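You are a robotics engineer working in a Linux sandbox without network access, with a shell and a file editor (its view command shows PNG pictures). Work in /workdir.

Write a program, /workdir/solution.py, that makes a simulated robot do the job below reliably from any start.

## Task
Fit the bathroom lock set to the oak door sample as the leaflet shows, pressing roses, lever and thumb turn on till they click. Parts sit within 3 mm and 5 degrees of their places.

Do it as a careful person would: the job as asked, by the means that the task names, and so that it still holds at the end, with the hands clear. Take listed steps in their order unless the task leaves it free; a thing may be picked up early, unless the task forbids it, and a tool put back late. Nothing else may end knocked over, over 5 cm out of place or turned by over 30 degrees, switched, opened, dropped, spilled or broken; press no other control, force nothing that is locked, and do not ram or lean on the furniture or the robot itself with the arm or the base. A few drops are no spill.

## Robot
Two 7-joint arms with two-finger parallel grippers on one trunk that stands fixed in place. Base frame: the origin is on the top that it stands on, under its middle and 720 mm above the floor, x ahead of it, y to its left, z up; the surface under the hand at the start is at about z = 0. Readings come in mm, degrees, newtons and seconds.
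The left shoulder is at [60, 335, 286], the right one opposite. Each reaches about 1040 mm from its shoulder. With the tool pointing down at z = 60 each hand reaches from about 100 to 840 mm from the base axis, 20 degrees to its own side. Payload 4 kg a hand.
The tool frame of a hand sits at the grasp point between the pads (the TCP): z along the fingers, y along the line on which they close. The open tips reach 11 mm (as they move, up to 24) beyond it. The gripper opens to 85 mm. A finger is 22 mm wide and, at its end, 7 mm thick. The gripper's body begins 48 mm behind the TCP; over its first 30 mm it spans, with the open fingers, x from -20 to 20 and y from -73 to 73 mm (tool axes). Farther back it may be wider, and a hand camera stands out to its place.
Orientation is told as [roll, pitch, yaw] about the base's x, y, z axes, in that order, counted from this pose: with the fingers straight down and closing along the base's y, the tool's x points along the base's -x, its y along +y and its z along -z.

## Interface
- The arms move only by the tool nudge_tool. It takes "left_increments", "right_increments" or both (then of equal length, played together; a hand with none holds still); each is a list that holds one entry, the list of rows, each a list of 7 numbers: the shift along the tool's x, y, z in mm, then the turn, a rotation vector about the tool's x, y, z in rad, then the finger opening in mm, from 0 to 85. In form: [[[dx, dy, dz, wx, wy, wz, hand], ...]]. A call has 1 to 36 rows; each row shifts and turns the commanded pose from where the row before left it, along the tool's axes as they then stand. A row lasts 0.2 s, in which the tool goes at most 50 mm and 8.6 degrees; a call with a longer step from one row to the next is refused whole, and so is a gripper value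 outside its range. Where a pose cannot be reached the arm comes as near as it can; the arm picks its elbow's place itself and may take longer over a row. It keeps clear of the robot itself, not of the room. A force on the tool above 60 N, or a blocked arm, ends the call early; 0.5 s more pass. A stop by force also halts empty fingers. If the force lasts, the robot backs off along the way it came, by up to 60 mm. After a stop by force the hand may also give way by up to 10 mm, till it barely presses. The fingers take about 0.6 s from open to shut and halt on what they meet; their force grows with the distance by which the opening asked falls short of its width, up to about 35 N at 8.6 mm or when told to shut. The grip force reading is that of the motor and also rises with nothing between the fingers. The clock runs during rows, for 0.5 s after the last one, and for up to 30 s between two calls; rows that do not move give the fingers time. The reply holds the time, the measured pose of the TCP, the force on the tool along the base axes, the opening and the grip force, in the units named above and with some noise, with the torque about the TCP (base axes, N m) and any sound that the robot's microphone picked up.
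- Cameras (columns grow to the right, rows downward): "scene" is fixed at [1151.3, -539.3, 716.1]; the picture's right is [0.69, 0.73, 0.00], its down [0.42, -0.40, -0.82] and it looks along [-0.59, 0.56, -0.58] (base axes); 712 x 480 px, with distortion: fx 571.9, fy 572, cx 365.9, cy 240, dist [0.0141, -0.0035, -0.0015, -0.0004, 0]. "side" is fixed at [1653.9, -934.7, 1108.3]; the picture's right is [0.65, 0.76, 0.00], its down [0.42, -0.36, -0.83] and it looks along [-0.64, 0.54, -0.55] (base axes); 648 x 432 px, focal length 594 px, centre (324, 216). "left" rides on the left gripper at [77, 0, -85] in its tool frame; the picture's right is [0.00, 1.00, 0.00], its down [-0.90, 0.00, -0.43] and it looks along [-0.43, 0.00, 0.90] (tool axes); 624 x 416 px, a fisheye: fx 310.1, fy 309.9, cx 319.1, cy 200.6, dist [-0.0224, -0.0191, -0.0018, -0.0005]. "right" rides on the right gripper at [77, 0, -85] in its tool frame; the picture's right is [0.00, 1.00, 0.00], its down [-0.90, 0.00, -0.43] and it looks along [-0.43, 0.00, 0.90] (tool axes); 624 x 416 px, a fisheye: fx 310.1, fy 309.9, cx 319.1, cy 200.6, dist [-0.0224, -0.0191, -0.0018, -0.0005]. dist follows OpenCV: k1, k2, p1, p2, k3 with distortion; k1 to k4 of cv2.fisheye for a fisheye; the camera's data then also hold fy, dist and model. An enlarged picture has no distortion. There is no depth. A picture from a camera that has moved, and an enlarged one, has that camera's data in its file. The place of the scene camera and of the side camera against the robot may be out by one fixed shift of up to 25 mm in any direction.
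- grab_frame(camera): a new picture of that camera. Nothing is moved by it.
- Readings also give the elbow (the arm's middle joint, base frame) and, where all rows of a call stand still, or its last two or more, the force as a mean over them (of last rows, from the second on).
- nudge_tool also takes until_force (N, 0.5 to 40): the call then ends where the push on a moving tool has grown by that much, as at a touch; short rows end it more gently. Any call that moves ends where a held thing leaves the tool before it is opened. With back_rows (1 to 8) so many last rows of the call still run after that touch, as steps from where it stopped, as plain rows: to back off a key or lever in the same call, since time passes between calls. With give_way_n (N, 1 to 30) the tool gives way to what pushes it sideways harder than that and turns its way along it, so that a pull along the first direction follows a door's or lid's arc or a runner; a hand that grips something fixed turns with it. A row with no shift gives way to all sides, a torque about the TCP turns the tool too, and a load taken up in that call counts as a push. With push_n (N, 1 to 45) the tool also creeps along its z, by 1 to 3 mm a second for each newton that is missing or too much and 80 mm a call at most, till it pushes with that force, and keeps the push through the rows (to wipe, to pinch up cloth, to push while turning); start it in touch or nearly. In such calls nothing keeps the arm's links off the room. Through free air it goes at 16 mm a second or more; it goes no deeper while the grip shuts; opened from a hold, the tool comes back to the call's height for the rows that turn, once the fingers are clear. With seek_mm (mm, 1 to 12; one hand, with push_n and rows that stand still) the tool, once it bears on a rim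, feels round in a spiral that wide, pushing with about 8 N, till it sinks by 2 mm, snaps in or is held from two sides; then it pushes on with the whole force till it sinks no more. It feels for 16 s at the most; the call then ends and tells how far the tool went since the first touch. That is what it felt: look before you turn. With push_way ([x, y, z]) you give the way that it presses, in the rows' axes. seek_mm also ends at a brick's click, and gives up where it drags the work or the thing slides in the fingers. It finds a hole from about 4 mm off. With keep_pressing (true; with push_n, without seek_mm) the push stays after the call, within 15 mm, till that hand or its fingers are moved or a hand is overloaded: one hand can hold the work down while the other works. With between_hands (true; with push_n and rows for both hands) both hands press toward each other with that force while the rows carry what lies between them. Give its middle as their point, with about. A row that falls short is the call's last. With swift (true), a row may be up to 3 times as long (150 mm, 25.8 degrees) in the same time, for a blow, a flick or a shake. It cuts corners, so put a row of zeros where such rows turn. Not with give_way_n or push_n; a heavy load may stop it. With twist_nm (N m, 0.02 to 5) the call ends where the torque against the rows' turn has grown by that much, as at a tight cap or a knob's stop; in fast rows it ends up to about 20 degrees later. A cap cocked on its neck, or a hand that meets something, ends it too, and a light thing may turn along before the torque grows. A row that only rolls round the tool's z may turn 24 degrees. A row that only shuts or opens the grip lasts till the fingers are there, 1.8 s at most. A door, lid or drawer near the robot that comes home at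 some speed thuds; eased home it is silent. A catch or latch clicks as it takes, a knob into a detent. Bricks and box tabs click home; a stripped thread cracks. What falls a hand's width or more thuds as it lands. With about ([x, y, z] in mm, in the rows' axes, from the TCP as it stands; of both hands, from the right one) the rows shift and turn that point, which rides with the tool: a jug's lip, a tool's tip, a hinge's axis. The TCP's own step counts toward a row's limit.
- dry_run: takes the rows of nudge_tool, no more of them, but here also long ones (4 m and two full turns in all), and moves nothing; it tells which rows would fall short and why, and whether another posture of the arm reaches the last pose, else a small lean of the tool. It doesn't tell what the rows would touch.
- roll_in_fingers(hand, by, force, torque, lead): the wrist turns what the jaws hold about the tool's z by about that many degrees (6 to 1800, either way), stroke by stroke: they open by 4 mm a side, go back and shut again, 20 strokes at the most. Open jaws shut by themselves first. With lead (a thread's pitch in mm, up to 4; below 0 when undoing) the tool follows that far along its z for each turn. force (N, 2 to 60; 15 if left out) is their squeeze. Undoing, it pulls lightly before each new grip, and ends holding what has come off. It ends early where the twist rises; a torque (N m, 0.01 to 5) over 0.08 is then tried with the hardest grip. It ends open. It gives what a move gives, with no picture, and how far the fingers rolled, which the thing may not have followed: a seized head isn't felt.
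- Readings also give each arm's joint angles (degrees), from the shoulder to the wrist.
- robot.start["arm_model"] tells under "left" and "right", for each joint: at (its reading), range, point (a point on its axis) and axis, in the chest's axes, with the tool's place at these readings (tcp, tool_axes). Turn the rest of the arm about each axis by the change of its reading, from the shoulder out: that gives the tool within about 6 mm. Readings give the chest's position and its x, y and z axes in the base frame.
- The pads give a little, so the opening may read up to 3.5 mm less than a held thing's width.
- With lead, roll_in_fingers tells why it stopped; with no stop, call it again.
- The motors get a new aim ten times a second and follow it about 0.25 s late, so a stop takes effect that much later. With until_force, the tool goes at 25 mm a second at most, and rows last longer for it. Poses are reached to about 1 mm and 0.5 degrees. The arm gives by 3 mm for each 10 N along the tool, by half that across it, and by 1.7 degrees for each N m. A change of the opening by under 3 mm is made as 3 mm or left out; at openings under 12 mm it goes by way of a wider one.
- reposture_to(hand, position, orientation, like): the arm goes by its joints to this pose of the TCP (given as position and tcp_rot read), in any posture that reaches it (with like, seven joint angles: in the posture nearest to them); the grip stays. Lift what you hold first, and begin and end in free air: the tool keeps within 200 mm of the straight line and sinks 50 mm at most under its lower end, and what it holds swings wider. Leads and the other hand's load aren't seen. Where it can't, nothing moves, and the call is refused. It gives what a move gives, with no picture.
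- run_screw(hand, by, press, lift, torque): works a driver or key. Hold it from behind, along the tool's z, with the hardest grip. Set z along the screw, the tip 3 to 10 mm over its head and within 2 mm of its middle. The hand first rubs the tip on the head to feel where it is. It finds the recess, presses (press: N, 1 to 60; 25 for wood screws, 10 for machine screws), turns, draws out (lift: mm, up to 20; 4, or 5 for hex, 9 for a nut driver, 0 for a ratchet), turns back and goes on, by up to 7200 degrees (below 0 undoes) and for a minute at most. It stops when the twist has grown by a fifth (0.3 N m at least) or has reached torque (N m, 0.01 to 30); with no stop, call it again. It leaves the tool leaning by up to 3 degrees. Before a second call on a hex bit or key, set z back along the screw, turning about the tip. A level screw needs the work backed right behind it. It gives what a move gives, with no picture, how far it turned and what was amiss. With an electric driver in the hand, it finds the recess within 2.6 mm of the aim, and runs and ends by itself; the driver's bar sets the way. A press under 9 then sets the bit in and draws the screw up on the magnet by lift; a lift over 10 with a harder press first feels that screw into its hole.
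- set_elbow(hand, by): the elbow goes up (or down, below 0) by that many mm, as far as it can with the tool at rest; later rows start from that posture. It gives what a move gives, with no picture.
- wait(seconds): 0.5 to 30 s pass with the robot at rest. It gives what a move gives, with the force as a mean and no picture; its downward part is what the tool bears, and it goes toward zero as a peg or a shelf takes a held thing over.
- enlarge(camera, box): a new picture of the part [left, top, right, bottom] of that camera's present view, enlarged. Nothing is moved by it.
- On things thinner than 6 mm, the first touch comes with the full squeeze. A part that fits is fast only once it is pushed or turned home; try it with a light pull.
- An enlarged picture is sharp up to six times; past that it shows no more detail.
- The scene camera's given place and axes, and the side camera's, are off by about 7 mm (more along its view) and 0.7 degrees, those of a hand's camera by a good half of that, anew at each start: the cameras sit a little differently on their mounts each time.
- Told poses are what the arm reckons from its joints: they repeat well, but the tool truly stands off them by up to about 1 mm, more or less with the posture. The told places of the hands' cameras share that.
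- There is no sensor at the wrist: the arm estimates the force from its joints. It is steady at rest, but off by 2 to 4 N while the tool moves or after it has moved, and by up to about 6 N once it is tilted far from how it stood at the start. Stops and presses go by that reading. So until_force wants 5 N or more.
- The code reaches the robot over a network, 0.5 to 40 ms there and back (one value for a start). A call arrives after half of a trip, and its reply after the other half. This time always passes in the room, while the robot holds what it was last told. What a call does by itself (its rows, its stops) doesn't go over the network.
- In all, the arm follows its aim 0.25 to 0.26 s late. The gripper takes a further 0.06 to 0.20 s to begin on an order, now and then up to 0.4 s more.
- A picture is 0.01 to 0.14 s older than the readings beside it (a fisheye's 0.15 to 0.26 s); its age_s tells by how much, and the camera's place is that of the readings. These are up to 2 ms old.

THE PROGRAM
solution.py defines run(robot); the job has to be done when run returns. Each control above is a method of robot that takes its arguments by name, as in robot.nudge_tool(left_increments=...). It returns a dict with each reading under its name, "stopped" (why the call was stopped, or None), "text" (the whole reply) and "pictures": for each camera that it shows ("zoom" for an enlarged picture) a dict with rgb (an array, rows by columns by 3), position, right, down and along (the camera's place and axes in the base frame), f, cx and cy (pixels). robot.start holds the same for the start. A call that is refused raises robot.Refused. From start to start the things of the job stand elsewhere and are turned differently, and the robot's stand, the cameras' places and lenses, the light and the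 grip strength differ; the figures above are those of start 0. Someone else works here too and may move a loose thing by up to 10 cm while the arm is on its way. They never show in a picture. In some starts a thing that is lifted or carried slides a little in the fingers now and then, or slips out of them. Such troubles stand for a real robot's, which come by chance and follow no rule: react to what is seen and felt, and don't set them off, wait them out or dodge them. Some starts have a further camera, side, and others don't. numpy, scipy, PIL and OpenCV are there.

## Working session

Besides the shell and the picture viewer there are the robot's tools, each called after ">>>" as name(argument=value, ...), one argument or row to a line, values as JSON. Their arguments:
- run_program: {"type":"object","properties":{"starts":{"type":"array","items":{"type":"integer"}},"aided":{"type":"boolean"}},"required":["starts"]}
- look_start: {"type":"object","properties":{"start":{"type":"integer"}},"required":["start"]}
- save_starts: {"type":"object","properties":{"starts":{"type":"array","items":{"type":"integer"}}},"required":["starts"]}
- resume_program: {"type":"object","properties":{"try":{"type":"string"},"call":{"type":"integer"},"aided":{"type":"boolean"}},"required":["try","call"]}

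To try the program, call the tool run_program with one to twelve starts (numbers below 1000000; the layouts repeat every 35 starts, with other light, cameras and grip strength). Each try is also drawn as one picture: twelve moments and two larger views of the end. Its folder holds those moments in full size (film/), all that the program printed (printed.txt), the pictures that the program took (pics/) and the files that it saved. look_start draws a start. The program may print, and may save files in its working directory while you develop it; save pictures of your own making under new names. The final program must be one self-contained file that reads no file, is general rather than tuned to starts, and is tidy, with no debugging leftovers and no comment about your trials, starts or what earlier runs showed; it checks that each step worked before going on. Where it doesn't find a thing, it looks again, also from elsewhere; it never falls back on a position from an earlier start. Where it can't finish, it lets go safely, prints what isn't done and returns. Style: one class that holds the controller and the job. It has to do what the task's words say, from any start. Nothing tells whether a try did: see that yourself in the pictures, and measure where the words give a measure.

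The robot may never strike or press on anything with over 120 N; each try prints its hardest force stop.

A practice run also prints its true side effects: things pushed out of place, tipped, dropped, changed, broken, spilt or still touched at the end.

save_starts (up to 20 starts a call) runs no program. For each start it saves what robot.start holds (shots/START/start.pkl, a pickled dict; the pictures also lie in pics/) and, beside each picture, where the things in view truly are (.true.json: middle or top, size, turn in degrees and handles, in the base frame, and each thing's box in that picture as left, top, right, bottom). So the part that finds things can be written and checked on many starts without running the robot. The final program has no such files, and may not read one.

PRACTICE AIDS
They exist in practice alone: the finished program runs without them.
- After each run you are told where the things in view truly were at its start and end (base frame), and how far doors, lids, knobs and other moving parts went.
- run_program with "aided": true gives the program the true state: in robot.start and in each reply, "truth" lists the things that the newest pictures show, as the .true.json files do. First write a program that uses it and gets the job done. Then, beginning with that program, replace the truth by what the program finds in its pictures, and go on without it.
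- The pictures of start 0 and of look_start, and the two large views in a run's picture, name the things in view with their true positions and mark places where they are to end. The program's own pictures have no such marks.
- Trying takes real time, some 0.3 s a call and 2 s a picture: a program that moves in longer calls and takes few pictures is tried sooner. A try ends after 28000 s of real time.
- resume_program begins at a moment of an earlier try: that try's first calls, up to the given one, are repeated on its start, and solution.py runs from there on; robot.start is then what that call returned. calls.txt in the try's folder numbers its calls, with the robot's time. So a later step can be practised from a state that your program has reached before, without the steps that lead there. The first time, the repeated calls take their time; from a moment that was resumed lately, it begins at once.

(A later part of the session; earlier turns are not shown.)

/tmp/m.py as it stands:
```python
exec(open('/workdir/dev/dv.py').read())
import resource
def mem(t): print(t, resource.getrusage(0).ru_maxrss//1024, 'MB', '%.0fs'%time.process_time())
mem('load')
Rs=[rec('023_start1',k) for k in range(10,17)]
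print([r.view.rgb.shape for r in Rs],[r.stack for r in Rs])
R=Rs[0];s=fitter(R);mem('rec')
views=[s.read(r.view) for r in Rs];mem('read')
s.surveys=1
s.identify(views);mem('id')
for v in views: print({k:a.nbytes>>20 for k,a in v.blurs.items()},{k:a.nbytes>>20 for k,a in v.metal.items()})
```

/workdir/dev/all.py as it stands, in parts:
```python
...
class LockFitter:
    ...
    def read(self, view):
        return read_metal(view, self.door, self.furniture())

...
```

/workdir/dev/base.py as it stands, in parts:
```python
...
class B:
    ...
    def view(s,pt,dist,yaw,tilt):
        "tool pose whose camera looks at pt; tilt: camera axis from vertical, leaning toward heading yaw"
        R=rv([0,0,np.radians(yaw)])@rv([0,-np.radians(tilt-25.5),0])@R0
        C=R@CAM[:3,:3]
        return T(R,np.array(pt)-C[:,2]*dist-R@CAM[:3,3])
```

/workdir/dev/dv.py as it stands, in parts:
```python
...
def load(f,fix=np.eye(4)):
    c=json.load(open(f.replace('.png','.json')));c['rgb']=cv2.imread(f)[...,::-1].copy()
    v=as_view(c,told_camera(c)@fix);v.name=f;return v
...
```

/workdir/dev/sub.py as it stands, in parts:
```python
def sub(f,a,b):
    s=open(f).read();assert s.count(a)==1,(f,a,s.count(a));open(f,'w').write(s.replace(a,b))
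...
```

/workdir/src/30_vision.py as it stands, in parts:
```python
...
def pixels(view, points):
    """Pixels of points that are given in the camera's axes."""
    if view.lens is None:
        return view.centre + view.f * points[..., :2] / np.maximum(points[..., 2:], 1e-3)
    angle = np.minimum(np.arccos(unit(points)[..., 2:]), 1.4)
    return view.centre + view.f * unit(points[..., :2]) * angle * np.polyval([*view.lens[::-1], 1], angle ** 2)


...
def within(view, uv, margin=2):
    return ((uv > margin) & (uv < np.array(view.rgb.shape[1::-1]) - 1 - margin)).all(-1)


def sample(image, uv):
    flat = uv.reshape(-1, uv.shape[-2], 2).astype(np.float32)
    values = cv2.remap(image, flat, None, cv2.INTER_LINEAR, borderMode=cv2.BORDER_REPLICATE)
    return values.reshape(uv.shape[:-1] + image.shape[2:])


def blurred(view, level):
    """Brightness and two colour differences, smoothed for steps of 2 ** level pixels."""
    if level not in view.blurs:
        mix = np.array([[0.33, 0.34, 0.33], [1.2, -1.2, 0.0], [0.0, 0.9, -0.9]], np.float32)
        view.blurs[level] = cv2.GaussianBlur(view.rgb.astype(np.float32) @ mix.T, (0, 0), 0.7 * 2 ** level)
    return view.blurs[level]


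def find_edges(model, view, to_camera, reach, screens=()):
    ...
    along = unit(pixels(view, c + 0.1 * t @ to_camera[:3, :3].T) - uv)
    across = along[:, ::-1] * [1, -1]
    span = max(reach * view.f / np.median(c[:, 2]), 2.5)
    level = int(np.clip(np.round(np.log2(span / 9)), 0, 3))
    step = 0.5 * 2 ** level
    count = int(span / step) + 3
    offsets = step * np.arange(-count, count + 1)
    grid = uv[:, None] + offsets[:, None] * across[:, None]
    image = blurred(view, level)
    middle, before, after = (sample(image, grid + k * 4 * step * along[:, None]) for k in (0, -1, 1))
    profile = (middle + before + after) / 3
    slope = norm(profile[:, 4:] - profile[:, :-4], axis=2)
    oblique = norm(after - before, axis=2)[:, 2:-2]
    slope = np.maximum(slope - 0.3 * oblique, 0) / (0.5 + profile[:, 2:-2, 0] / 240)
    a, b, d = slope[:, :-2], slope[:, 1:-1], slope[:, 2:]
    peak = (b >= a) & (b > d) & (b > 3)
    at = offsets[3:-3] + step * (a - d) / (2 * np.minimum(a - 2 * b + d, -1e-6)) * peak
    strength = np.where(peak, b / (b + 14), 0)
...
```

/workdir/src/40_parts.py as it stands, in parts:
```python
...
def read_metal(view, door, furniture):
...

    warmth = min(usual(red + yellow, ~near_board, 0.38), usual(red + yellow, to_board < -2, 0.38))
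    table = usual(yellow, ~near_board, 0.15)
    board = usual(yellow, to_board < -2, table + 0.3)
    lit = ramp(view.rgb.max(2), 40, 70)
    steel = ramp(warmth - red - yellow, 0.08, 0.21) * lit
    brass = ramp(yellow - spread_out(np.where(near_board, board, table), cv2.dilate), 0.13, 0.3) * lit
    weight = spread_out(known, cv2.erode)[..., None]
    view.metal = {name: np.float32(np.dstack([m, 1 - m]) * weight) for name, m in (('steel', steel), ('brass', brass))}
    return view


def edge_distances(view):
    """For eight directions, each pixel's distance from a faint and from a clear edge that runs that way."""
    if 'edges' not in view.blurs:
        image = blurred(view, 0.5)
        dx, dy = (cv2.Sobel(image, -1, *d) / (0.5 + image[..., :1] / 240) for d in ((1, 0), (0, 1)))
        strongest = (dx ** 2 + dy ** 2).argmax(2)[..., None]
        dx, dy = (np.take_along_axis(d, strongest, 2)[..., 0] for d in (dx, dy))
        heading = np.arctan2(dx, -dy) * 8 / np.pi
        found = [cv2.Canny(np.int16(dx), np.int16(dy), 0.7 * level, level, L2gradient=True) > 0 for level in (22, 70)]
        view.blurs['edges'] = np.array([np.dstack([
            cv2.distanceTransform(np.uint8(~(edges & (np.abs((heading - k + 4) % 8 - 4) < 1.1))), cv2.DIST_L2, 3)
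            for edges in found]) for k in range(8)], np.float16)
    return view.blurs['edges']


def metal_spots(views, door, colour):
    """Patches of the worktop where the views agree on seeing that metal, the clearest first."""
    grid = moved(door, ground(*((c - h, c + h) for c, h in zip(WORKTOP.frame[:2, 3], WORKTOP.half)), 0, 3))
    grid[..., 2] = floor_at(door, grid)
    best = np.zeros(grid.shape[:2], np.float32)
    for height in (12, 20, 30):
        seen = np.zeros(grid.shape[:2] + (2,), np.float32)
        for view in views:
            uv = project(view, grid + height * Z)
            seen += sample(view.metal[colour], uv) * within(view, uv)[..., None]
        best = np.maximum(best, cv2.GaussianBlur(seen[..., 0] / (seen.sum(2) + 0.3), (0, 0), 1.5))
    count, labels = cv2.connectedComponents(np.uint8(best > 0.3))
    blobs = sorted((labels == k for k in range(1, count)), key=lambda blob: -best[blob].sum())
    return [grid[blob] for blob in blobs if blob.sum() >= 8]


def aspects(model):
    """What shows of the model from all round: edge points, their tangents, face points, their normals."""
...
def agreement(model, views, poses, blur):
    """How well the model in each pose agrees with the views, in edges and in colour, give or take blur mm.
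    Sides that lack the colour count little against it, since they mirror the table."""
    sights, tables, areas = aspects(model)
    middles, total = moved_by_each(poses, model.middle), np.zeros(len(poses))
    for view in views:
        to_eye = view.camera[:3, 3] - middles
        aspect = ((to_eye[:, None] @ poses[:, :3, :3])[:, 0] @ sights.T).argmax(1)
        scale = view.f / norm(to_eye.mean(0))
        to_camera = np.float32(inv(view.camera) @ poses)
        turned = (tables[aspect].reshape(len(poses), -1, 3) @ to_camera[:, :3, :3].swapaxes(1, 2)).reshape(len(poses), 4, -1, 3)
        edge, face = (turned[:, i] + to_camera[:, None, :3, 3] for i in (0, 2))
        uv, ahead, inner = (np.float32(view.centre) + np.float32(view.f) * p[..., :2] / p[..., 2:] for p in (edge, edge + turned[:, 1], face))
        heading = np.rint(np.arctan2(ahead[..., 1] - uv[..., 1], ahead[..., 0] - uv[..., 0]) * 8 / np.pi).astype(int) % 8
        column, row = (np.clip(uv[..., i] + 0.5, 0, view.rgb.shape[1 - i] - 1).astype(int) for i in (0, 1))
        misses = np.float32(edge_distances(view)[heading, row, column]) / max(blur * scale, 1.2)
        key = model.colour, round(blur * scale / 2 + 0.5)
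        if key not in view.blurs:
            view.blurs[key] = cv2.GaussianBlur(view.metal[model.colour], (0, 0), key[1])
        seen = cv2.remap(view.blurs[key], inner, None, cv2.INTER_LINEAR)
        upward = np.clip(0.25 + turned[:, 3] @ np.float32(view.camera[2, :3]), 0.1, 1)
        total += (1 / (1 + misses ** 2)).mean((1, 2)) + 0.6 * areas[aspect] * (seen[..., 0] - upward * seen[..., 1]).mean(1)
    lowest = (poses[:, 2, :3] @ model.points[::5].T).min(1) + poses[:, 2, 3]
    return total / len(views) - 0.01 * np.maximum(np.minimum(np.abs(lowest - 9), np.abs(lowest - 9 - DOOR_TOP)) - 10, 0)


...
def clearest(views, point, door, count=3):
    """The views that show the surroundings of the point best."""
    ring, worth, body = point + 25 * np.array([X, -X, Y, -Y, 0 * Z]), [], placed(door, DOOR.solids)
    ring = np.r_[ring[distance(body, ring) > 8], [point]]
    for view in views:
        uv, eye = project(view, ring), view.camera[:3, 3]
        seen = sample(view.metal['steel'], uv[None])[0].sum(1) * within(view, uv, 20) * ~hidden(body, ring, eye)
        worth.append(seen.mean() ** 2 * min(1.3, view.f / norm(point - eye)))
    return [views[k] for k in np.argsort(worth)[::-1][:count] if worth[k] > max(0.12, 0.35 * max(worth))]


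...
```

```bash
cd /workdir && cut -c1-165 runs/023_start1/log.txt
```

```text
  34 c17  calibrate right v1-4 0.56
  65 c32  calibrate left v5-8 0.56
 140 c55  survey  v10-16 thick s[-325.   65.   46.] thin sp[-325.    0.   42.] bolt[-255. -171.   10.] first r[  60. -111.    8.] second [194.  69.  13.] latch[ -64.
 140 c55 get_bearings  v0-16 door [479.5  50.4   0.6] 0.1 scene True leaflet True
 180 c61  locate latch v17-18 sc0.75  err [-0.3  0.2 -0.2] tilt 4/4 yaw -0
 180 c61  plan_pick latch  right cost 0.7 lean 4 w20 open 38 fits True
 198 c68   grip right latch  gap 19.9
 200 c69  pick latch v19-19 m0.56
 220 c77    check_load right  sup 199/399 203/404 change [-0.6 -0.3 -0.5 -0.   0.4 -0. ] gap 19.9 err [-0.   0.3  0.8] tilt 0/1 yaw 0
 232 c82    check_load right  sup 175/396 184/403 change [ 0.2 -0.4  0.4 -0.   0.   0. ] gap 19.9 err [0.7 0.3 0. ] tilt 0/0 yaw 0
 240 c83   align right latch v20-23 
 244 c84   slide_in right  -0.80
 246 c86  insert right v20-23 
 263 c93   feel right  7N short [0.1 7.4 0.1] F [ 1.6 -3.2  1.8]
 265 c94   feel right  10N short [ 0.1 11.4 -0. ] F [ 1.6 -3.   2.1]
 268 c95   feel right  18N short [-0.  15.4 -0.2] F [ 2.  -2.8  1.3]
 270 c97  push latch  left 0.4
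 270 c97 fit_part latch v17-23 
 280 c103  locate bolt v24-25 sc0.90  err [0.7 0.4 0.5] tilt 4/4 yaw -0
 280 c103  plan_pick bolt  left cost 1.1 lean 4 w20 open 38 fits True
 304 c111   grip left bolt  gap 19.9
 307 c112  pick bolt v26-26 m0.59
 324 c120    check_load left  sup 213/393 164/319 change [-1.1  0.2 -1.  -0.2  0.6  0. ] gap 19.9 err [-0.3  0.4  0.2] tilt 1/1 yaw 0
 335 c125    check_load left  sup 196/373 140/271 change [-0.1  0.2 -0.  -0.1  0.3 -0.1] gap 19.9 err [-0.1  0.2  0.4] tilt 0/0 yaw 0
 342 c126   align left bolt v27-30 
 345 c127   slide_in left  -1.81
 348 c129  insert left v27-30 
 364 c135   feel left  7N short [ 0.7  7.7 -0.7] F [-0.7 -1.8 -0.5]
 366 c136   feel left  10N short [ 0.5 11.7 -0.6] F [-1.  -1.9 -0.4]
 369 c137   feel left  18N short [ 0.3 15.7 -0.6] F [ 0.1 -2.2 -0.6]
 371 c139  push bolt  left 0.7
 371 c139 fit_part bolt v24-30 
 380 c145  locate thick spindle v31-32 sc0.00  err [-1.4  0.4 -0. ] tilt 1/0 yaw 1
 380 c145  plan_pick thick spindle  right cost 0.5 lean 1 w8 open 26 fits True
 398 c153   grip right thick spindle  gap 8.0
 400 c154  pick thick spindle v33-33 m0.39
 416 c163    check_load right  sup 145/271 102/250 change [-1.3 -0.  -1.1  0.1 -1.3 -0. ] gap 8.0 err [-0.3  0.3  0.7] tilt 1/1 yaw 0
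 427 c168    check_load right  sup 133/233 113/246 change [ 0.2 -0.1 -0.2  0.3  0.1 -0.1] gap 8.0 err [-0.7  0.4  0.8] tilt 0/0 yaw 0
 433 c169   align right thick spindle v34-37 
 437 c170   slide_in right  0.42
 440 c172  insert right v34-37 
 455 c179   feel right  7N short [ 0.3  7.3 -0.1] F [ 1.1 -3.4 -0.5]
 457 c180   feel right  10N short [ 0.2 11.3 -0.2] F [ 1.2 -3.5 -0.2]
 460 c181   feel right  18N short [-0.1 15.3 -0.5] F [ 0.3 -2.6  1.2]
 462 c183  push latch  left 0.3
 471 c187   feel right  7N short [-0.5 -0.4 -5.9] F [1.2 0.7 0.9]
 474 c188   feel right  12N short [ -0.7  -0.3 -10.9] F [0.1 1.1 0.4]
 476 c190  push thick spindle  left -1.1
 476 c190 fit_part thick spindle v31-37 
 489 c197  locate thin spindle v38-39 sc0.00  err [-1.3  0.4  0.7] tilt 0/0 yaw 0
 489 c197  plan_pick thin spindle  left cost 0.5 lean 0 w6 open 24 fits True
 500 c204   grip left thin spindle  gap 6.1
 502 c205  pick thin spindle v40-40 m0.38
 514 c212    check_load left  sup 98/182 95/216 change [-1.2 -0.7 -0.5 -0.2 -0.5  0. ] gap 6.1 err [-1.1  0.5  1. ] tilt 1/1 yaw 90
 525 c217    check_load left  sup 87/185 88/213 change [-0.2  0.1 -0.1 -0.  -0.3  0. ] gap 6.1 err [-0.8  0.6  0.5] tilt 0/0 yaw 90
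 532 c218   align left thin spindle v41-44 
 536 c219   slide_in left  0.58
 539 c221  insert left v41-44 
 554 c226   feel right  7N short [0.1 7.3 0.1] F [ 0.7 -0.6  1.1]
 556 c227   feel right  10N short [ 0.1 11.4  0. ] F [ 0.5 -0.9  0.8]
 558 c228   feel right  18N short [-0.2 15.3 -0.3] F [ 1.4 -1.3  0.1]
 561 c230  push bolt  left 0.3
 570 c234   feel right  7N short [ 0.3 -0.4 -6. ] F [2.  0.3 1.6]
 572 c235   feel right  12N short [ -0.1  -0.9 -11. ] F [ 2.  -1.   1.9]
 575 c237  push thin spindle  left -1.0
 575 c237 fit_part thin spindle v38-44 
 583 c243  locate first rose v45-46 sc0.87  err [ 0.4  0.3 -0.4] tilt 1/0 yaw 14
 583 c243  plan_pick first rose  right cost 0.1 lean 1 w52 open 70 fits True
 599 c250   grip right first rose  gap 50.4
 601 c251  pick first rose v47-47 m0.67
 612 c257   check_load right  sup 123/318 35/213 change [-0.   0.7  0.1  0.2 -0.2  0. ] gap 50.4 err [-0.2  0.2 -0.3] tilt 67/67 yaw 5
 612 c257  find_lugs right v48-49 err [-0.2  0.2 -0.3] tilt 67/67 yaw -2
 640 c267    check_load right  sup 205/320 120/214 change [ 0.1 -1.  -0.1  0.1 -0.3  0. ] gap 50.4 err [-0.6  0.2  0.4] tilt 0/0 yaw -6
 649 c272    check_load right  sup 198/319 111/209 change [ 0.2 -0.1 -0.2  0.  -0.   0. ] gap 50.4 err [-0.5  0.1  0.2] tilt 0/0 yaw -5
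 656 c273   align right first rose v50-53 
 656 c273   spindle_top thick spindle  [ 0.9  0.3 80.1]
 658 c275   slide_in right  -1.37
 661 c277    feel right  7N short [  0.3   0.1 -10.7] F [-0.3 -2.1  3.9]
 662 c278    feel right  7N short [  0.1   0.1 -10.8] F [ 0.4 -1.6  3. ]
 680 c279    seek right   went [-0.7  0.8 -3.1] F [-0.5 -1.4 10. ]
 681 c280    feel right  7N short [-0.2  0.5 -1.1] F [2.6 1.1 0.2]
 681 c280   slide_in right  -0.43
 683 c281   feel right  14N short [ -0.3   0.5 -12.6] F [2.9 1.6 0.3]
 687 c282   feel right  26N short [ -0.4   0.5 -18.2] F [2.  1.5 0.1]
 690 c284  insert right v50-53 
 706 c290   feel right  7N short [-0.  -0.  -7.5] F [ 1.4 -1.6  2.9]
 709 c291   feel right  20N short [ -0.7  -0.1 -16.5] F [ 0.2 -0.7  3.5]
 712 c292   feel right  30N short [  0.2   0.6 -21.6] F [0.9 0.  3.1]
 717 c293      > nudge_tool snap | 18 (right hand): the force on the tool changed by as much as was asked
 717 c293   feel right  40N short [ -0.4   1.5 -25.3] F [-1.1 -1.2  3.2]
 719 c295  push first rose  left -0.7
 719 c295 fit_part first rose v45-53 
 734 c302  locate second rose v54-55 sc0.95  err [-1.5  0.3  0.3] tilt 0/0 yaw -50
 734 c302  plan_pick second rose  left cost 0.2 lean 0 w52 open 70 fits True
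 750 c309   grip left second rose  gap 51.7
 752 c310  pick second rose v56-56 m0.57
 752 c310   REFUSED reposture_to was refused: it found no way there; nothing moved left [ 17.4  55.3  -3.1  49.3   2.3  75.6 -14.3] [ 15.7  58.2  -4.6  52.8 -60.9  8
 766 c317   check_load left  sup 192/331 55/213 change [ 1.3 -1.1  0.1  0.2  0.1 -0. ] gap 51.7 err [-1.5  0.1  0.3] tilt 66/66 yaw 86
 766 c317  find_lugs left v57-58 err [-1.5  0.1  0.3] tilt 66/66 yaw -2
 790 c325    check_load left  sup 180/336 89/206 change [-0.6  0.6 -0.1  0.   0.   0. ] gap 51.7 err [-0.3  0.8 -0.3] tilt 0/0 yaw -1
 801 c330    check_load left  sup 184/335 92/209 change [ 0.3 -0.   0.2  0.   0.2 -0. ] gap 51.7 err [-0.7  0.6 -0.4] tilt 0/0 yaw -1
 807 c331   align left second rose v59-62 
 807 c331   spindle_top thin spindle  [ 0.6  0.1 71.9]
 810 c333   slide_in left  -1.30
 812 c335   slide_in left  1.39
 815 c336   feel left  14N short [ -0.2   0.1 -14.2] F [-1.8 -0.5  0.7]
 818 c337      > nudge_tool snap |  12 (left hand): the force on the tool changed by as much as was asked
 818 c337   feel left  26N short [  0.1   0.1 -18.8] F [-1.7 -0.6  1.6]
 820 c339  insert left v59-62 
 820 c339 fit_part second rose v54-62 
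 835 c347  locate lever v63-64 sc0.72  err [-0.9  0.4  0.5] tilt 95/94 yaw -4
 835 c347  plan_pick lever  right cost 2.2 lean 21 w19 open 37 fits False
 853 c354   grip right lever  gap 18.4
 856 c355  pick lever v65-65 m0.48
 869 c362   check_load right  sup 95/222 90/204 change [ 0.6 -0.7  0.8  2.8 -0.7  0.2] gap 18.4 err [-0.1  0.9  0.3] tilt 33/33 yaw 0
 882 c366   grip left lever  gap 18.8
 886 c368  hand_over right v66-67 
 906 c377    check_load left  sup 88/163 131/269 change [ 1.8 -0.3  0.4 -0.   0.4 -0.1] gap 18.8 err [ 0.1 -0.1  1.2] tilt 0/0 yaw 0
 917 c382    check_load left  sup 98/173 132/259 change [-0.3 -0.  -0.2 -0.   0.  -0.1] gap 18.8 err [-0.1  0.1  0.6] tilt 0/0 yaw 0
 925 c383   align left lever v68-71 
 925 c383   spindle_top thick spindle  [-0.1 -0.6 80.1]
 928 c385   slide_in left  -0.72
 931 c387    feel left  7N short [-0.4  0.6 -3.3] F [-1.8 -0.4 -0.4]
 931 c387   slide_in left  1.84
 933 c388   feel left  14N short [ -0.4   0.5 -14.7] F [-2.5 -0.3  0.3]
 936 c389      > nudge_tool snap |  10 (left hand): the force on the tool changed by as much as was asked
 936 c389   feel left  26N short [ -0.    0.3 -19.5] F [-3.4 -0.3  0.5]
 939 c391  insert left v68-71 
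 939 c391 fit_part lever v63-71 
 955 c399  locate thumb turn v72-73 sc0.79  err [ 0.5 -0.3  1.1] tilt 111/112 yaw 1
 955 c399  plan_pick thumb turn  right cost 0.6 lean 1 w36 open 54 fits False
 969 c406   grip right thumb turn  gap 35.9
 971 c407  pick thumb turn v74-74 m0.53
 977 c409   REFUSED reposture_to was refused: it found no way there; nothing moved right [ 17.5  35.9   1.5  76.2  53.7  23.  -66.3] [  6.8   7.5  -7.2 121.5 118.3 -
 977 c409   REFUSED reposture_to was refused: it found no way there; nothing moved right [ 17.5  35.9   1.5  76.2  53.7  23.  -66.3] [ 12.1  21.7  -2.8  98.9  86.   
 992 c417   check_load right  sup 79/192 95/211 change [0.1 0.3 1.1 0.4 0.2 0.1] gap 35.9 err [0.8 0.6 0.2] tilt 67/67 yaw 1
1005 c421   grip left thumb turn  gap 9.1
1009 c423  hand_over right v75-76 
1037 c433    check_load left  sup 57/140 93/177 change [-0.3 -0.5  0.3 -0.  -0.5  0. ] gap 8.7 err [-1.   0.6  1.2] tilt 1/0 yaw 0
1048 c438    check_load left  sup 52/140 94/173 change [ 0.1 -0.  -0.  -0.   0.5  0. ] gap 8.7 err [-0.6  1.   1. ] tilt 0/1 yaw 0
1055 c439   align left thumb turn v77-80 
1055 c439   spindle_top thin spindle  [ 0.9  0.4 71.9]
1057 c441   slide_in left  -1.32
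1060 c443   slide_in left  1.23
1062 c444   feel left  14N short [ -0.4   0.  -14.3] F [-2.1 -0.2  0.6]
1065 c445   feel left  26N short [ -0.5   0.  -20.3] F [-2.4  0.3  1.2]
1068 c447  insert left v77-80 
1082 c453   feel left  7N short [ 0.3  0.3 -7.6] F [-1.5 -0.5  2.2]
1085 c454   feel left  20N short [ -0.3   0.6 -16.7] F [-1.1 -0.5  1.1]
1088 c455      > nudge_tool snap |  14 (left hand): the force on the tool changed by as much as was asked
1088 c455   feel left  30N short [ -0.3   0.  -20.5] F [-2.8  0.8  0.3]
1091 c457  push thumb turn  left -0.5
1091 c457 fit_part thumb turn v72-80 
1094 c458 END cpu 226
```

```bash
cd /workdir && grep -v 'feel\|slide_in' runs/023_start2/log.txt | cut -c1-260 | sed -n '5,50p'
```

```text
 121 c65  locate latch v17-18 sc0.84  err [ 0.9 -0.2 -0.1] tilt 4/4 yaw -0
 121 c65  plan_pick latch  left cost 0.4 lean 4 w20 open 38 fits True
 142 c73   grip left latch  gap 20.1
 144 c74  pick latch v19-19 m0.53
 157 c82    check_load left  sup 207/420 211/375 change [ 0.   0.1 -0.3 -0.   0.4  0. ] gap 20.1 err [-0.4 -0.1  0.4] tilt 1/1 yaw -0
 168 c87    check_load left  sup 81/420 224/358 change [-0.1 -0.2  0.3 -0.  -0.2 -0. ] gap 20.1 err [-0.1  0.3  0.6] tilt 0/0 yaw -0
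 175 c88   align left latch v20-23 
 182 c91  insert left v20-23 
 205 c101  push latch  left 0.1
 205 c101 fit_part latch v17-23 
 215 c107  locate bolt v24-25 sc0.75  err [-0.9 -0.2  0.3] tilt 12/12 yaw -1
 215 c107  plan_pick bolt  left cost 0.5 lean 12 w20 open 38 fits True
 230 c114   grip left bolt  gap 20.1
 232 c115     > LOST nudge_tool None the bolt has slipped out of the fingers
 232 c115  !! pick bolt the bolt has slipped out of the fingers
 270 c137  survey  v27-33 thick s[-325.   65.   46.] thin sp[-325.   -0.   42.] bolt[-177.   45.   22.] first r[ 103. -212.   19.] second [ 61. -27.  18.] lever[422.  -8.  14.] thumb t[ 137. -108.   11.] ERR 1 1 1 10 9 5 2
 310 c143  locate bolt v34-35 sc0.68  err [-1.2  0.3  0.3] tilt 14/14 yaw 0
 310 c143  plan_pick bolt  left cost 0.9 lean 14 w20 open 38 fits True
 328 c150   grip left bolt  gap 20.1
 330 c151  pick bolt v36-36 m0.54
 349 c160    check_load left  sup 222/393 201/331 change [ 1.4  0.2 -0.7 -0.   0.8  0. ] gap 20.1 err [-0.2 -0.6  1. ] tilt 1/1 yaw -0
 360 c165    check_load left  sup 91/373 159/274 change [-0.2  0.2  0.2 -0.  -0.4  0. ] gap 20.1 err [-0.4 -0.2  0.6] tilt 1/1 yaw -0
 371 c166   align left bolt v37-40 
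 377 c169  insert left v37-40 
 404 c179  push bolt  left 0.4
 404 c179 fit_part bolt v24-40 
 414 c185  locate thick spindle v41-42 sc0.00  err [-1.1  0.4  0.4] tilt 0/0 yaw 1
 414 c185  plan_pick thick spindle  right cost 0.5 lean 0 w8 open 26 fits True
 431 c193   grip right thick spindle  gap 8.0
 432 c194     > LOST nudge_tool None the thick spindle has slipped out of the fingers
 432 c194  !! pick thick spindle the thick spindle has slipped out of the fingers
 470 c216  survey  v44-50 thin sp[-325.   -0.   42.] first r[ 103. -212.   19.] second [ 61. -27.  17.] lever[421.  -8.  10.] thumb t[ 136. -107.   12.] thick s[-464.  256.   45.] ERR 1 10 9 1 3 236
 517 c227  !! locate thick spindle it is no longer where it was
 558 c250  survey  v54-60 thin sp[-325.   -0.   42.] first r[ 102. -212.   19.] second [ 60. -27.  19.] lever[421.  -7.  13.] thumb t[ 136. -108.   12.] thick s[122.  91.  17.] ERR 1 10 10 3 2 448
 592 c256  !! locate thick spindle it is no longer where it was
 634 c278  survey  v63-69 thin sp[-325.   -0.   42.] first r[ 103. -212.   19.] second [ 61. -27.  19.] lever[420.  -8.  11.] thumb t[ 137. -107.   11.] thick s[-462.  254.   43.] ERR 1 10 10 2 2 234
 678 c289  !! locate thick spindle it is no longer where it was
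 749 c318  survey  v73-81 thin sp[-325.   -0.   42.] first r[ 102. -212.   18.] second [ 60. -27.  19.] lever[422.  -7.  15.] thumb t[ 137. -107.   10.] ERR 1 9 11 5 1
 760 c324   in_seat thick spindle  shown 0.06
 760 c324  examine thick spindle v82-83 False
 830 c352  survey  v84-92 thin sp[-325.   -0.   42.] first r[ 60. -27.  19.] second [ 102. -211.   18.] lever[420.  -7.  12.] thumb t[ 137. -107.   11.] ERR 1 10 10 4 1
 842 c358   in_seat thick spindle  shown 0.06
 842 c358  examine thick spindle v93-94 False
 951 c401  survey  v95-107 thin sp[-325.   -0.   42.] first r[ 103. -213.   20.] second [ 61. -26.  17.] lever[422.  -8.  11.] thumb t[ 137. -107.   10.] ERR 1 11 9 2 1
 962 c407   in_seat thick spindle  shown 0.07
 962 c407  examine thick spindle v108-109 False
```

```bash
cd /workdir && grep -v 'feel\|slide_in\|REFUSED' runs/023_start9/log.txt | cut -c1-200 | sed -n '33,125p'
```

```text
 441 c184  push latch  left 0.1
 455 c191  push thick spindle  left -1.0
 455 c191 fit_part thick spindle v31-37 
 468 c198  locate thin spindle v38-39 sc0.00  err [-1.1  0.2  0.8] tilt 0/0 yaw -0
 468 c198  plan_pick thin spindle  left cost 0.4 lean 0 w6 open 24 fits True
 480 c205   grip left thin spindle  gap 6.0
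 482 c206     > LOST nudge_tool None the thin spindle has slipped out of the fingers
 482 c206  !! pick thin spindle the thin spindle has slipped out of the fingers
 557 c234  survey  v41-49 first r[ 108. -101.   17.] second [ 122. -198.   17.] thumb t[196.  51.  26.] thin sp[-313.   -0.   45.] lever[315.  67.  19.] ERR 8 8 4 10 5
 568 c240  locate thin spindle v50-51 sc0.56  err [ 4.   8.8 -4.7] tilt 159/33 yaw 88
 568 c240  plan_pick thin spindle  left cost 0.3 lean 21 w6 open 24 fits True
 574 c243  !! pick thin spindle it is not where it was
 587 c250  locate thin spindle v53-54 sc0.60  err [-4.4  0.3 -3. ] tilt 31/33 yaw -86
 587 c250  plan_pick thin spindle  left cost 0.6 lean 31 w6 open 24 fits True
 604 c257   grip left thin spindle  gap 6.5
 606 c258  pick thin spindle v55-55 m0.41
 619 c266    check_load left  sup 97/200 103/201 change [ 0.6  0.2 -5.   0.  -0.3  0. ] gap 6.0 err [-1.1  0.3  0.5] tilt 0/0 yaw -0
 630 c271    check_load left  sup 95/191 77/197 change [ 0.4 -0.3  0.4 -0.2  0.6  0.1] gap 6.0 err [-0.6  0.4  0.6] tilt 0/0 yaw -0
 636 c272   align left thin spindle v56-59 
 642 c275  insert left v56-59 
 665 c285  push bolt  left 0.5
 678 c292  push thin spindle  left -0.7
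 678 c292 fit_part thin spindle v38-59 
 693 c299  locate first rose v60-61 sc0.84  err [ 0.   0.7 -0.5] tilt 0/0 yaw 78
 693 c299  plan_pick first rose  right cost 0.2 lean 0 w52 open 70 fits True
 710 c306   grip right first rose  gap 50.9
 712 c307  pick first rose v62-62 m0.51
 725 c313   check_load right  sup 182/331 29/213 change [ 0.4 -0.2  0.3  0.   0.3 -0. ] gap 50.9 err [ 0.   1.1 -0.2] tilt 65/66 yaw -82
 725 c313  find_lugs right v63-64 err [ 0.   1.1 -0.2] tilt 65/66 yaw -1
 739 c315     > LOST reposture_to thud the first rose has slipped out of the fingers
 739 c315  !! insert right the first rose has slipped out of the fingers
 775 c337  survey  v65-71 first r[ 123. -198.   18.] second [-100. -101.   10.] lever[315.  67.  21.] thumb t[196.  52.  24.] ERR 10 243 7 3
 805 c343  locate first rose v72-73 sc0.87  err [-0.5  0.3 -0.5] tilt 0/0 yaw 61
 805 c343  plan_pick first rose  right cost 0.2 lean 0 w52 open 70 fits True
 820 c350   grip right first rose  gap 52.1
 822 c351     > LOST nudge_tool None the first rose has slipped out of the fingers
 822 c351  !! pick first rose the first rose has slipped out of the fingers
 861 c373  survey  v75-81 first r[ 116. -197.   21.] second [-100. -101.   11.] lever[317.  68.  16.] thumb t[198.  53.  23.] ERR 14 243 3 2
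 887 c379  locate first rose v82-83 sc0.82  err [-6.3  1.8  8.6] tilt 179/0 yaw -25
 887 c379  plan_pick first rose  right cost 0.3 lean 1 w52 open 70 fits False
 906 c386   grip right first rose  gap 51.6
 908 c387  pick first rose v84-84 m0.38
 928 c397   check_load right  sup 81/204 90/312 change [-1.2 -0.2  0.6 -0.4 -1.3 -0.1] gap 51.6 err [-44.7  29.8  80. ] tilt 102/66 yaw 36
 941 c401   grip left first rose  gap 51.1
 944 c403  hand_over right v85-86 
 958 c410   check_load left  sup 134/332 33/213 change [-0.3 -0.4  0.8  0.1 -0.3  0. ] gap 51.1 err [-20.2 108.3  -2.1] tilt 81/66 yaw -5
 958 c410  !! find_lugs left its lugs do not show
 979 c417   check_load left  sup 135/332 27/213 change [-0.1 -0.  -0.4  0.1  0.2  0. ] gap 51.1 err [  1.7 256.   -7.9] tilt 46/66 yaw -45
 979 c417  !! find_lugs left its lugs do not show
 999 c423  put_down left  
1013 c430  locate first rose v91-92 sc0.67  err [-331.6   57.8   -7.9] tilt 0/0 yaw -27
1013 c430  plan_pick first rose  left cost 0.4 lean 0 w52 open 70 fits True
1033 c438   grip left first rose  gap 51.1
1035 c439  pick first rose v93-93 m0.33
1046 c445   check_load left  sup 120/330 33/213 change [ 0.6 -0.6  0.3  0.   0.4 -0. ] gap 50.9 err [-11.1 176.2 -70. ] tilt 58/66 yaw 7
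1046 c445  !! find_lugs left its lugs do not show
1064 c452   check_load left  sup 136/332 30/205 change [ 3.6  0.3 -3.2 -0.   0.8  0. ] gap 50.9 err [-35.4 167.1 -37.3] tilt 64/66 yaw 6
1064 c452  find_lugs left v96-97 err [-35.4 167.1 -37.3] tilt 64/66 yaw -40
1078 c454     > LOST reposture_to None the first rose has slipped out of the fingers
1078 c454  !! insert left the first rose has slipped out of the fingers
1117 c476  survey  v98-104 first r[-100. -102.   10.] second [-478.  290.   27.] lever[319.  72.  15.] thumb t[-458.  247.   22.] ERR 243 771 2 685
1146 c482  locate first rose v105-106 sc0.91  err [-223.2   97.8   -0.5] tilt 180/0 yaw 49
1146 c482  plan_pick first rose  left cost 2.1 lean 4 w52 open 70 fits False
1166 c490   grip left first rose  gap 51.6
1168 c491     > LOST nudge_tool None the first rose has slipped out of the fingers
1168 c491  !! pick first rose the first rose has slipped out of the fingers
1205 c513  survey  v108-114 first r[-101. -102.    9.] second [-63.  65.  89.] lever[317.  65.  23.] thumb t[198.  52.  24.] ERR 1 1 8 1
1232 c519   locate second rose v115-116 sc0.67  err [-1.7 -0.2  0.5] tilt 141/141 yaw -20
1232 c519   plan_pick second rose  left cost 0.2 lean 4 w52 open 70 fits False
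1248 c526    grip left second rose  gap 51.1
1250 c527   pick second rose v117-117 m0.43
1262 c532   put_down left  
1262 c532  clear_away second rose v115-117 
1275 c539  locate first rose v118-119 sc0.98  err [ 0.1  0.3 -0.4] tilt 180/180 yaw -60
1275 c539  plan_pick first rose  right cost 1.5 lean 2 w52 open 70 fits False
1291 c546   grip right first rose  gap 50.4
1294 c547  pick first rose v120-120 m0.67
1310 c555   check_load right  sup 27/189 140/321 change [-3.3 -0.1 -1.  -0.   0.9  0. ] gap 50.4 err [  71.6 -102.2  245.8] tilt 93/180 yaw -84
1322 c559   grip left first rose  gap 52.1
1325 c561  hand_over right v121-122 
1338 c568   check_load left  sup 211/334 22/213 change [-0.5 -0.5 -0.2  0.  -0.8  0. ] gap 52.1 err [  71.4 -147.7  163.9] tilt 86/141 yaw -53
1338 c568  !! find_lugs left its lugs do not show
1355 c575   check_load left  sup 202/334 23/213 change [-0.2 -0.1 -0.1  0.   0.1  0. ] gap 52.1 err [   5.3 -178.5  195.6] tilt 82/141 yaw -49
1355 c575  find_lugs left v125-126 err [   5.3 -178.5  195.6] tilt 82/141 yaw -61
1382 c584    check_load left  sup 194/340 90/190 change [-0.1  0.4 -0.6  0.   0.4  0. ] gap 52.1 err [16.7 -8.3 31.1] tilt 0/141 yaw -56
1391 c589    check_load left  sup 171/340 87/187 change [ 0.1  0.2 -0.3  0.  -0.1  0. ] gap 52.1 err [17.1 -8.4 15.1] tilt 0/141 yaw -56
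1397 c590   align left first rose v127-130 
1397 c590   spindle_top thick spindle  [ 0.8 -1.5 80. ]
1413 c596       > nudge_tool  |  row 3 (left hand): it sank and bears again, or is held from two sides
1413 c596    seek left   went [-0.5 -0.3 -8.2] F [1.9 0.  1.6]
1416 c598      > nudge_tool snap | w 6 (left hand): the force on the tool changed by as much as was asked
1418 c600  insert left v127-130 
1418 c600 fit_part first rose v60-130 
```

```bash
cd /workdir && cat dev/show.py; export OMP_NUM_THREADS=1 OPENBLAS_NUM_THREADS=1; python dev/show.py 330 5 023_9:73,74,82,83,84,86,88,90,91,92,95,97,106,124,126
```

```text
# show.py SIZE COLS [-o] run:k,k,k ...   (-o: overlay held part and known parts)
exec(open('/workdir/dev/dv.py').read())
size,cols=map(int,sys.argv[1:3]);ims=[]
for a in sys.argv[3:]:
    if a=='-o': continue
    run,ks=a.split(':')
    for k in ks.split(','):
        R=rec(run.replace('_','_start'),int(k));v=R.view;items=[(shape_of(n),m) for n,m in {**R.parts,**dict(R.held.values())}.items()] if '-o' in sys.argv else []
        s=size/max(v.rgb.shape[:2]);w=SimpleNamespace(**vars(v));w.rgb=cv2.resize(v.rgb,None,fx=s,fy=s,interpolation=cv2.INTER_AREA);w.f=v.f*s;w.centre=(v.centre+.5)*s-.5
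        ims.append(label(draw(w,items),run+':'+k))
grid(ims,cols)
```

View /workdir/v/a.png

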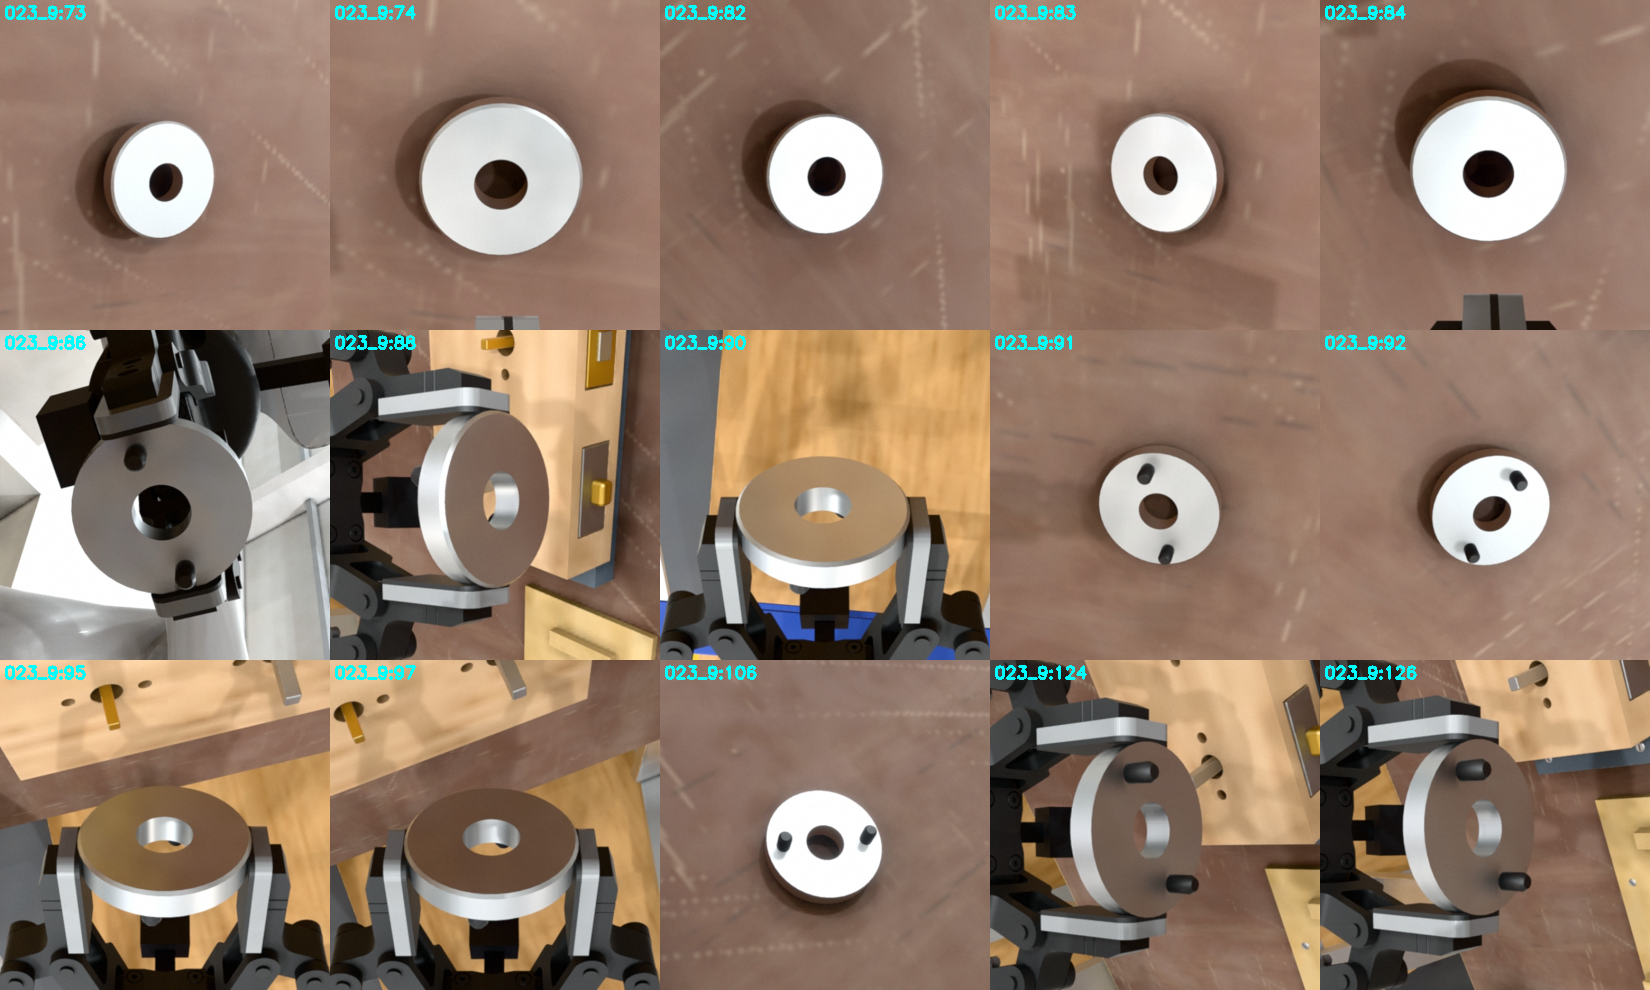

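```bash
cd /workdir && export OMP_NUM_THREADS=1 OPENBLAS_NUM_THREADS=1; python dev/show.py 400 4 -o 023_2:44,45,46,51,52,61,62,50
```

```text
(no output)
```

View /workdir/v/a.png

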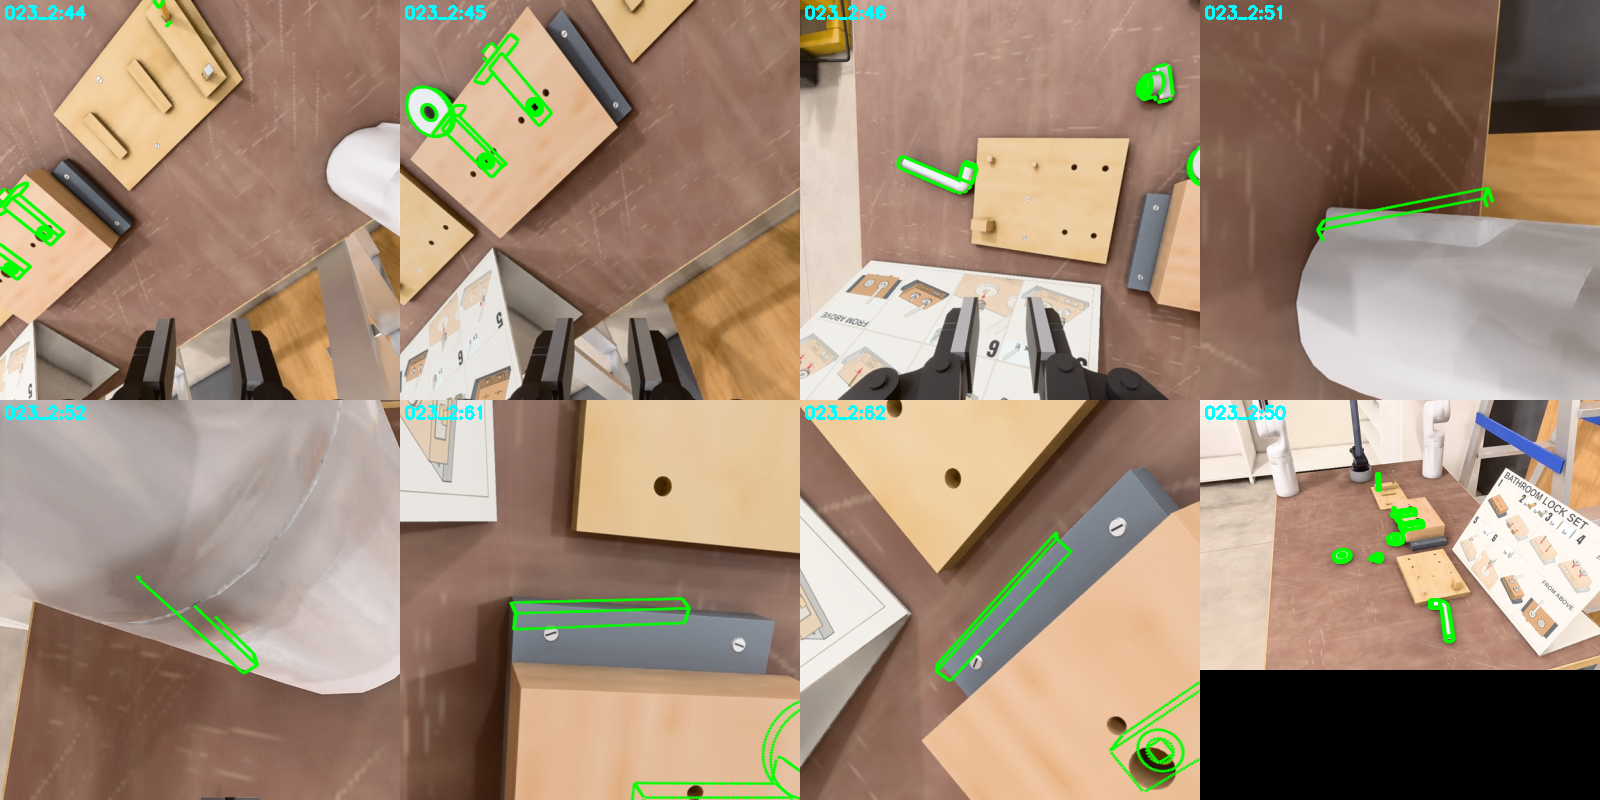

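```bash
cd /workdir && cat > /tmp/e.py <<'EOF'
exec(open('dev/sub.py').read())
sub('src/30_vision.py',"""def blurred(view, level):
    \"\"\"Brightness and two colour differences, smoothed for steps of 2 ** level pixels.\"\"\"
    if level not in view.blurs:
        mix = np.array([[0.33, 0.34, 0.33], [1.2, -1.2, 0.0], [0.0, 0.9, -0.9]], np.float32)
        view.blurs[level] = cv2.GaussianBlur(view.rgb.astype(np.float32) @ mix.T, (0, 0), 0.7 * 2 ** level)
    return view.blurs[level]
""","""def smoothed(view, level):
    \"\"\"Brightness and two colour differences, smoothed for steps of 2 ** level pixels.\"\"\"
    mix = np.array([[0.33, 0.34, 0.33], [1.2, -1.2, 0.0], [0.0, 0.9, -0.9]], np.float32)
    return cv2.GaussianBlur(cv2.transform(view.rgb.astype(np.float32), mix), (0, 0), 0.7 * 2 ** level)
""")
sub('src/30_vision.py',"""    image = blurred(view, level)
    middle, before, after = (sample(image, grid""","""    if level not in view.blurs:
        view.blurs[level] = smoothed(view, level)
    middle, before, after = (sample(view.blurs[level], grid""")
sub('src/40_parts.py',"image = blurred(view, 0.5)","image = smoothed(view, 0.5)")
sub('src/40_parts.py',"""    view.metal = {name: np.float32(np.dstack([m, 1 - m]) * weight) for""","""    view.metal = {name: np.uint8(255 * np.dstack([m, 1 - m]) * weight) for""")
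sub('src/40_parts.py',"""For eight directions, each pixel's distance from a faint and from a clear edge that runs that way.""","""For eight directions, each pixel's distance (in quarters) from a faint and from a clear edge that runs that way.""")
sub('src/40_parts.py',"""        view.blurs['edges'] = np.array([np.dstack([
            cv2.distanceTransform(np.uint8(~(edges & (np.abs((heading - k + 4) % 8 - 4) < 1.1))), cv2.DIST_L2, 3)
            for edges in found]) for k in range(8)], np.float16)
""","""        view.blurs['edges'] = np.array([np.dstack([
            cv2.convertScaleAbs(np.minimum(cv2.distanceTransform(np.uint8(~(edges & along)), cv2.DIST_L2, 3), 64), alpha=4)
            for edges in found]) for along in (np.abs((heading - k + 4) % 8 - 4) < 1.1 for k in range(8))])
""")
sub('src/40_parts.py',"seen += sample(view.metal[colour], uv) * within(view, uv)[..., None]","seen += sample(view.metal[colour], uv) / 255 * within(view, uv)[..., None]")
sub('src/40_parts.py',"/ max(blur * scale, 1.2)","/ (4 * max(blur * scale, 1.2))")
sub('src/40_parts.py',"seen = cv2.remap(view.blurs[key], inner, None, cv2.INTER_LINEAR)","seen = cv2.remap(view.blurs[key], inner, None, cv2.INTER_LINEAR) / np.float32(255)")
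sub('src/40_parts.py',"seen = sample(view.metal['steel'], uv[None])[0].sum(1) *","seen = sample(view.metal['steel'], uv[None])[0].sum(1) / 255 *")
sub('src/40_parts.py',"""    sights, tables, areas = aspects(model)
""","""    if len(poses) > 500:
        return np.concatenate([agreement(model, views, some, blur) for some in np.array_split(poses, len(poses) // 400 + 1)])
    sights, tables, areas = aspects(model)
""")
EOF
python /tmp/e.py; export OMP_NUM_THREADS=1 OPENBLAS_NUM_THREADS=1; sed -i 's/^mem(.load.)/mem("load")/' /tmp/m.py; python /tmp/m.py; cat > dev/t16.py <<'EOF'
# index of all saved views by their stack
exec(open('/workdir/dev/dv.py').read())
def index(run):
    f=f'/workdir/runs/{run}/index.pkl';n=len(glob.glob(f'/workdir/runs/{run}/views/*.pkl'))
    if not os.path.exists(f) or len(pickle.load(open(f,'rb')))!=n:
        pickle.dump([pickle.load(open(f'/workdir/runs/{run}/views/%03d.pkl'%k,'rb'))['stack'] for k in range(n)],open(f,'wb'))
    return pickle.load(open(f,'rb'))
def runs(pat='02[2-9]*'): return sorted(os.path.basename(os.path.dirname(d)) for p in pat.split(',') for d in glob.glob(f'/workdir/runs/{p}/views'))
def pairs(what,pat='02[2-9]*'):
    for run in runs(pat):
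        I=index(run);k=0
        while k<len(I)-1:
            if I[k] and I[k][-1]==what and I[k+1]==I[k]: yield run,k;k+=2
            else: k+=1
EOF
python - <<'EOF'
exec(open('/workdir/dev/t16.py').read())
print(list(pairs('find_lugs')))
EOF
```

```text
load 82 MB 0s
[(624, 624, 3), (624, 624, 3), (624, 624, 3), (624, 624, 3), (624, 624, 3), (624, 624, 3), (481, 712, 3)] [['get_bearings', 'survey'], ['get_bearings', 'survey'], ['get_bearings', 'survey'], ['get_bearings', 'survey'], ['get_bearings', 'survey'], ['get_bearings', 'survey'], ['get_bearings', 'survey']]
rec 94 MB 1s
read 136 MB 2s
id 208 MB 25s
{} {'steel': 0, 'brass': 0}
{'edges': 5, ('brass', 4): 0, ('brass', 3): 0, ('brass', 2): 0, ('brass', 1): 0, 0: 4, ('steel', 3): 0, ('steel', 2): 0, ('steel', 1): 0} {'steel': 0, 'brass': 0}
{'edges': 5, ('brass', 4): 0, ('brass', 3): 0, ('brass', 2): 0, ('brass', 1): 0, 0: 4, ('steel', 3): 0, ('steel', 2): 0, ('steel', 1): 0, ('steel', 4): 0} {'steel': 0, 'brass': 0}
{'edges': 5, ('brass', 4): 0, ('brass', 3): 0, ('brass', 2): 0, ('brass', 1): 0, 0: 4, ('steel', 4): 0, ('steel', 3): 0, ('steel', 2): 0, ('steel', 1): 0} {'steel': 0, 'brass': 0}
{'edges': 5, ('brass', 2): 0, ('brass', 1): 0, 0: 4, ('brass', 3): 0, ('steel', 3): 0, ('steel', 2): 0, ('steel', 1): 0, ('steel', 4): 0} {'steel': 0, 'brass': 0}
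{'edges': 5, ('brass', 3): 0, ('brass', 2): 0, ('brass', 1): 0, 0: 4, ('steel', 4): 0, ('steel', 3): 0, ('steel', 2): 0, ('steel', 1): 0} {'steel': 0, 'brass': 0}
{} {'steel': 0, 'brass': 0}
[('022_start12', 85), ('022_start12', 98), ('022_start5', 59), ('022_start5', 72), ('022_start7', 112), ('022_start7', 125), ('023_start1', 48), ('023_start1', 57), ('023_start3', 48), ('023_start3', 57), ('023_start9', 63), ('023_start9', 87), ('023_start9', 89), ('023_start9', 94), ('023_start9', 96), ('023_start9', 123), ('023_start9', 125), ('023_start9', 136)]
```

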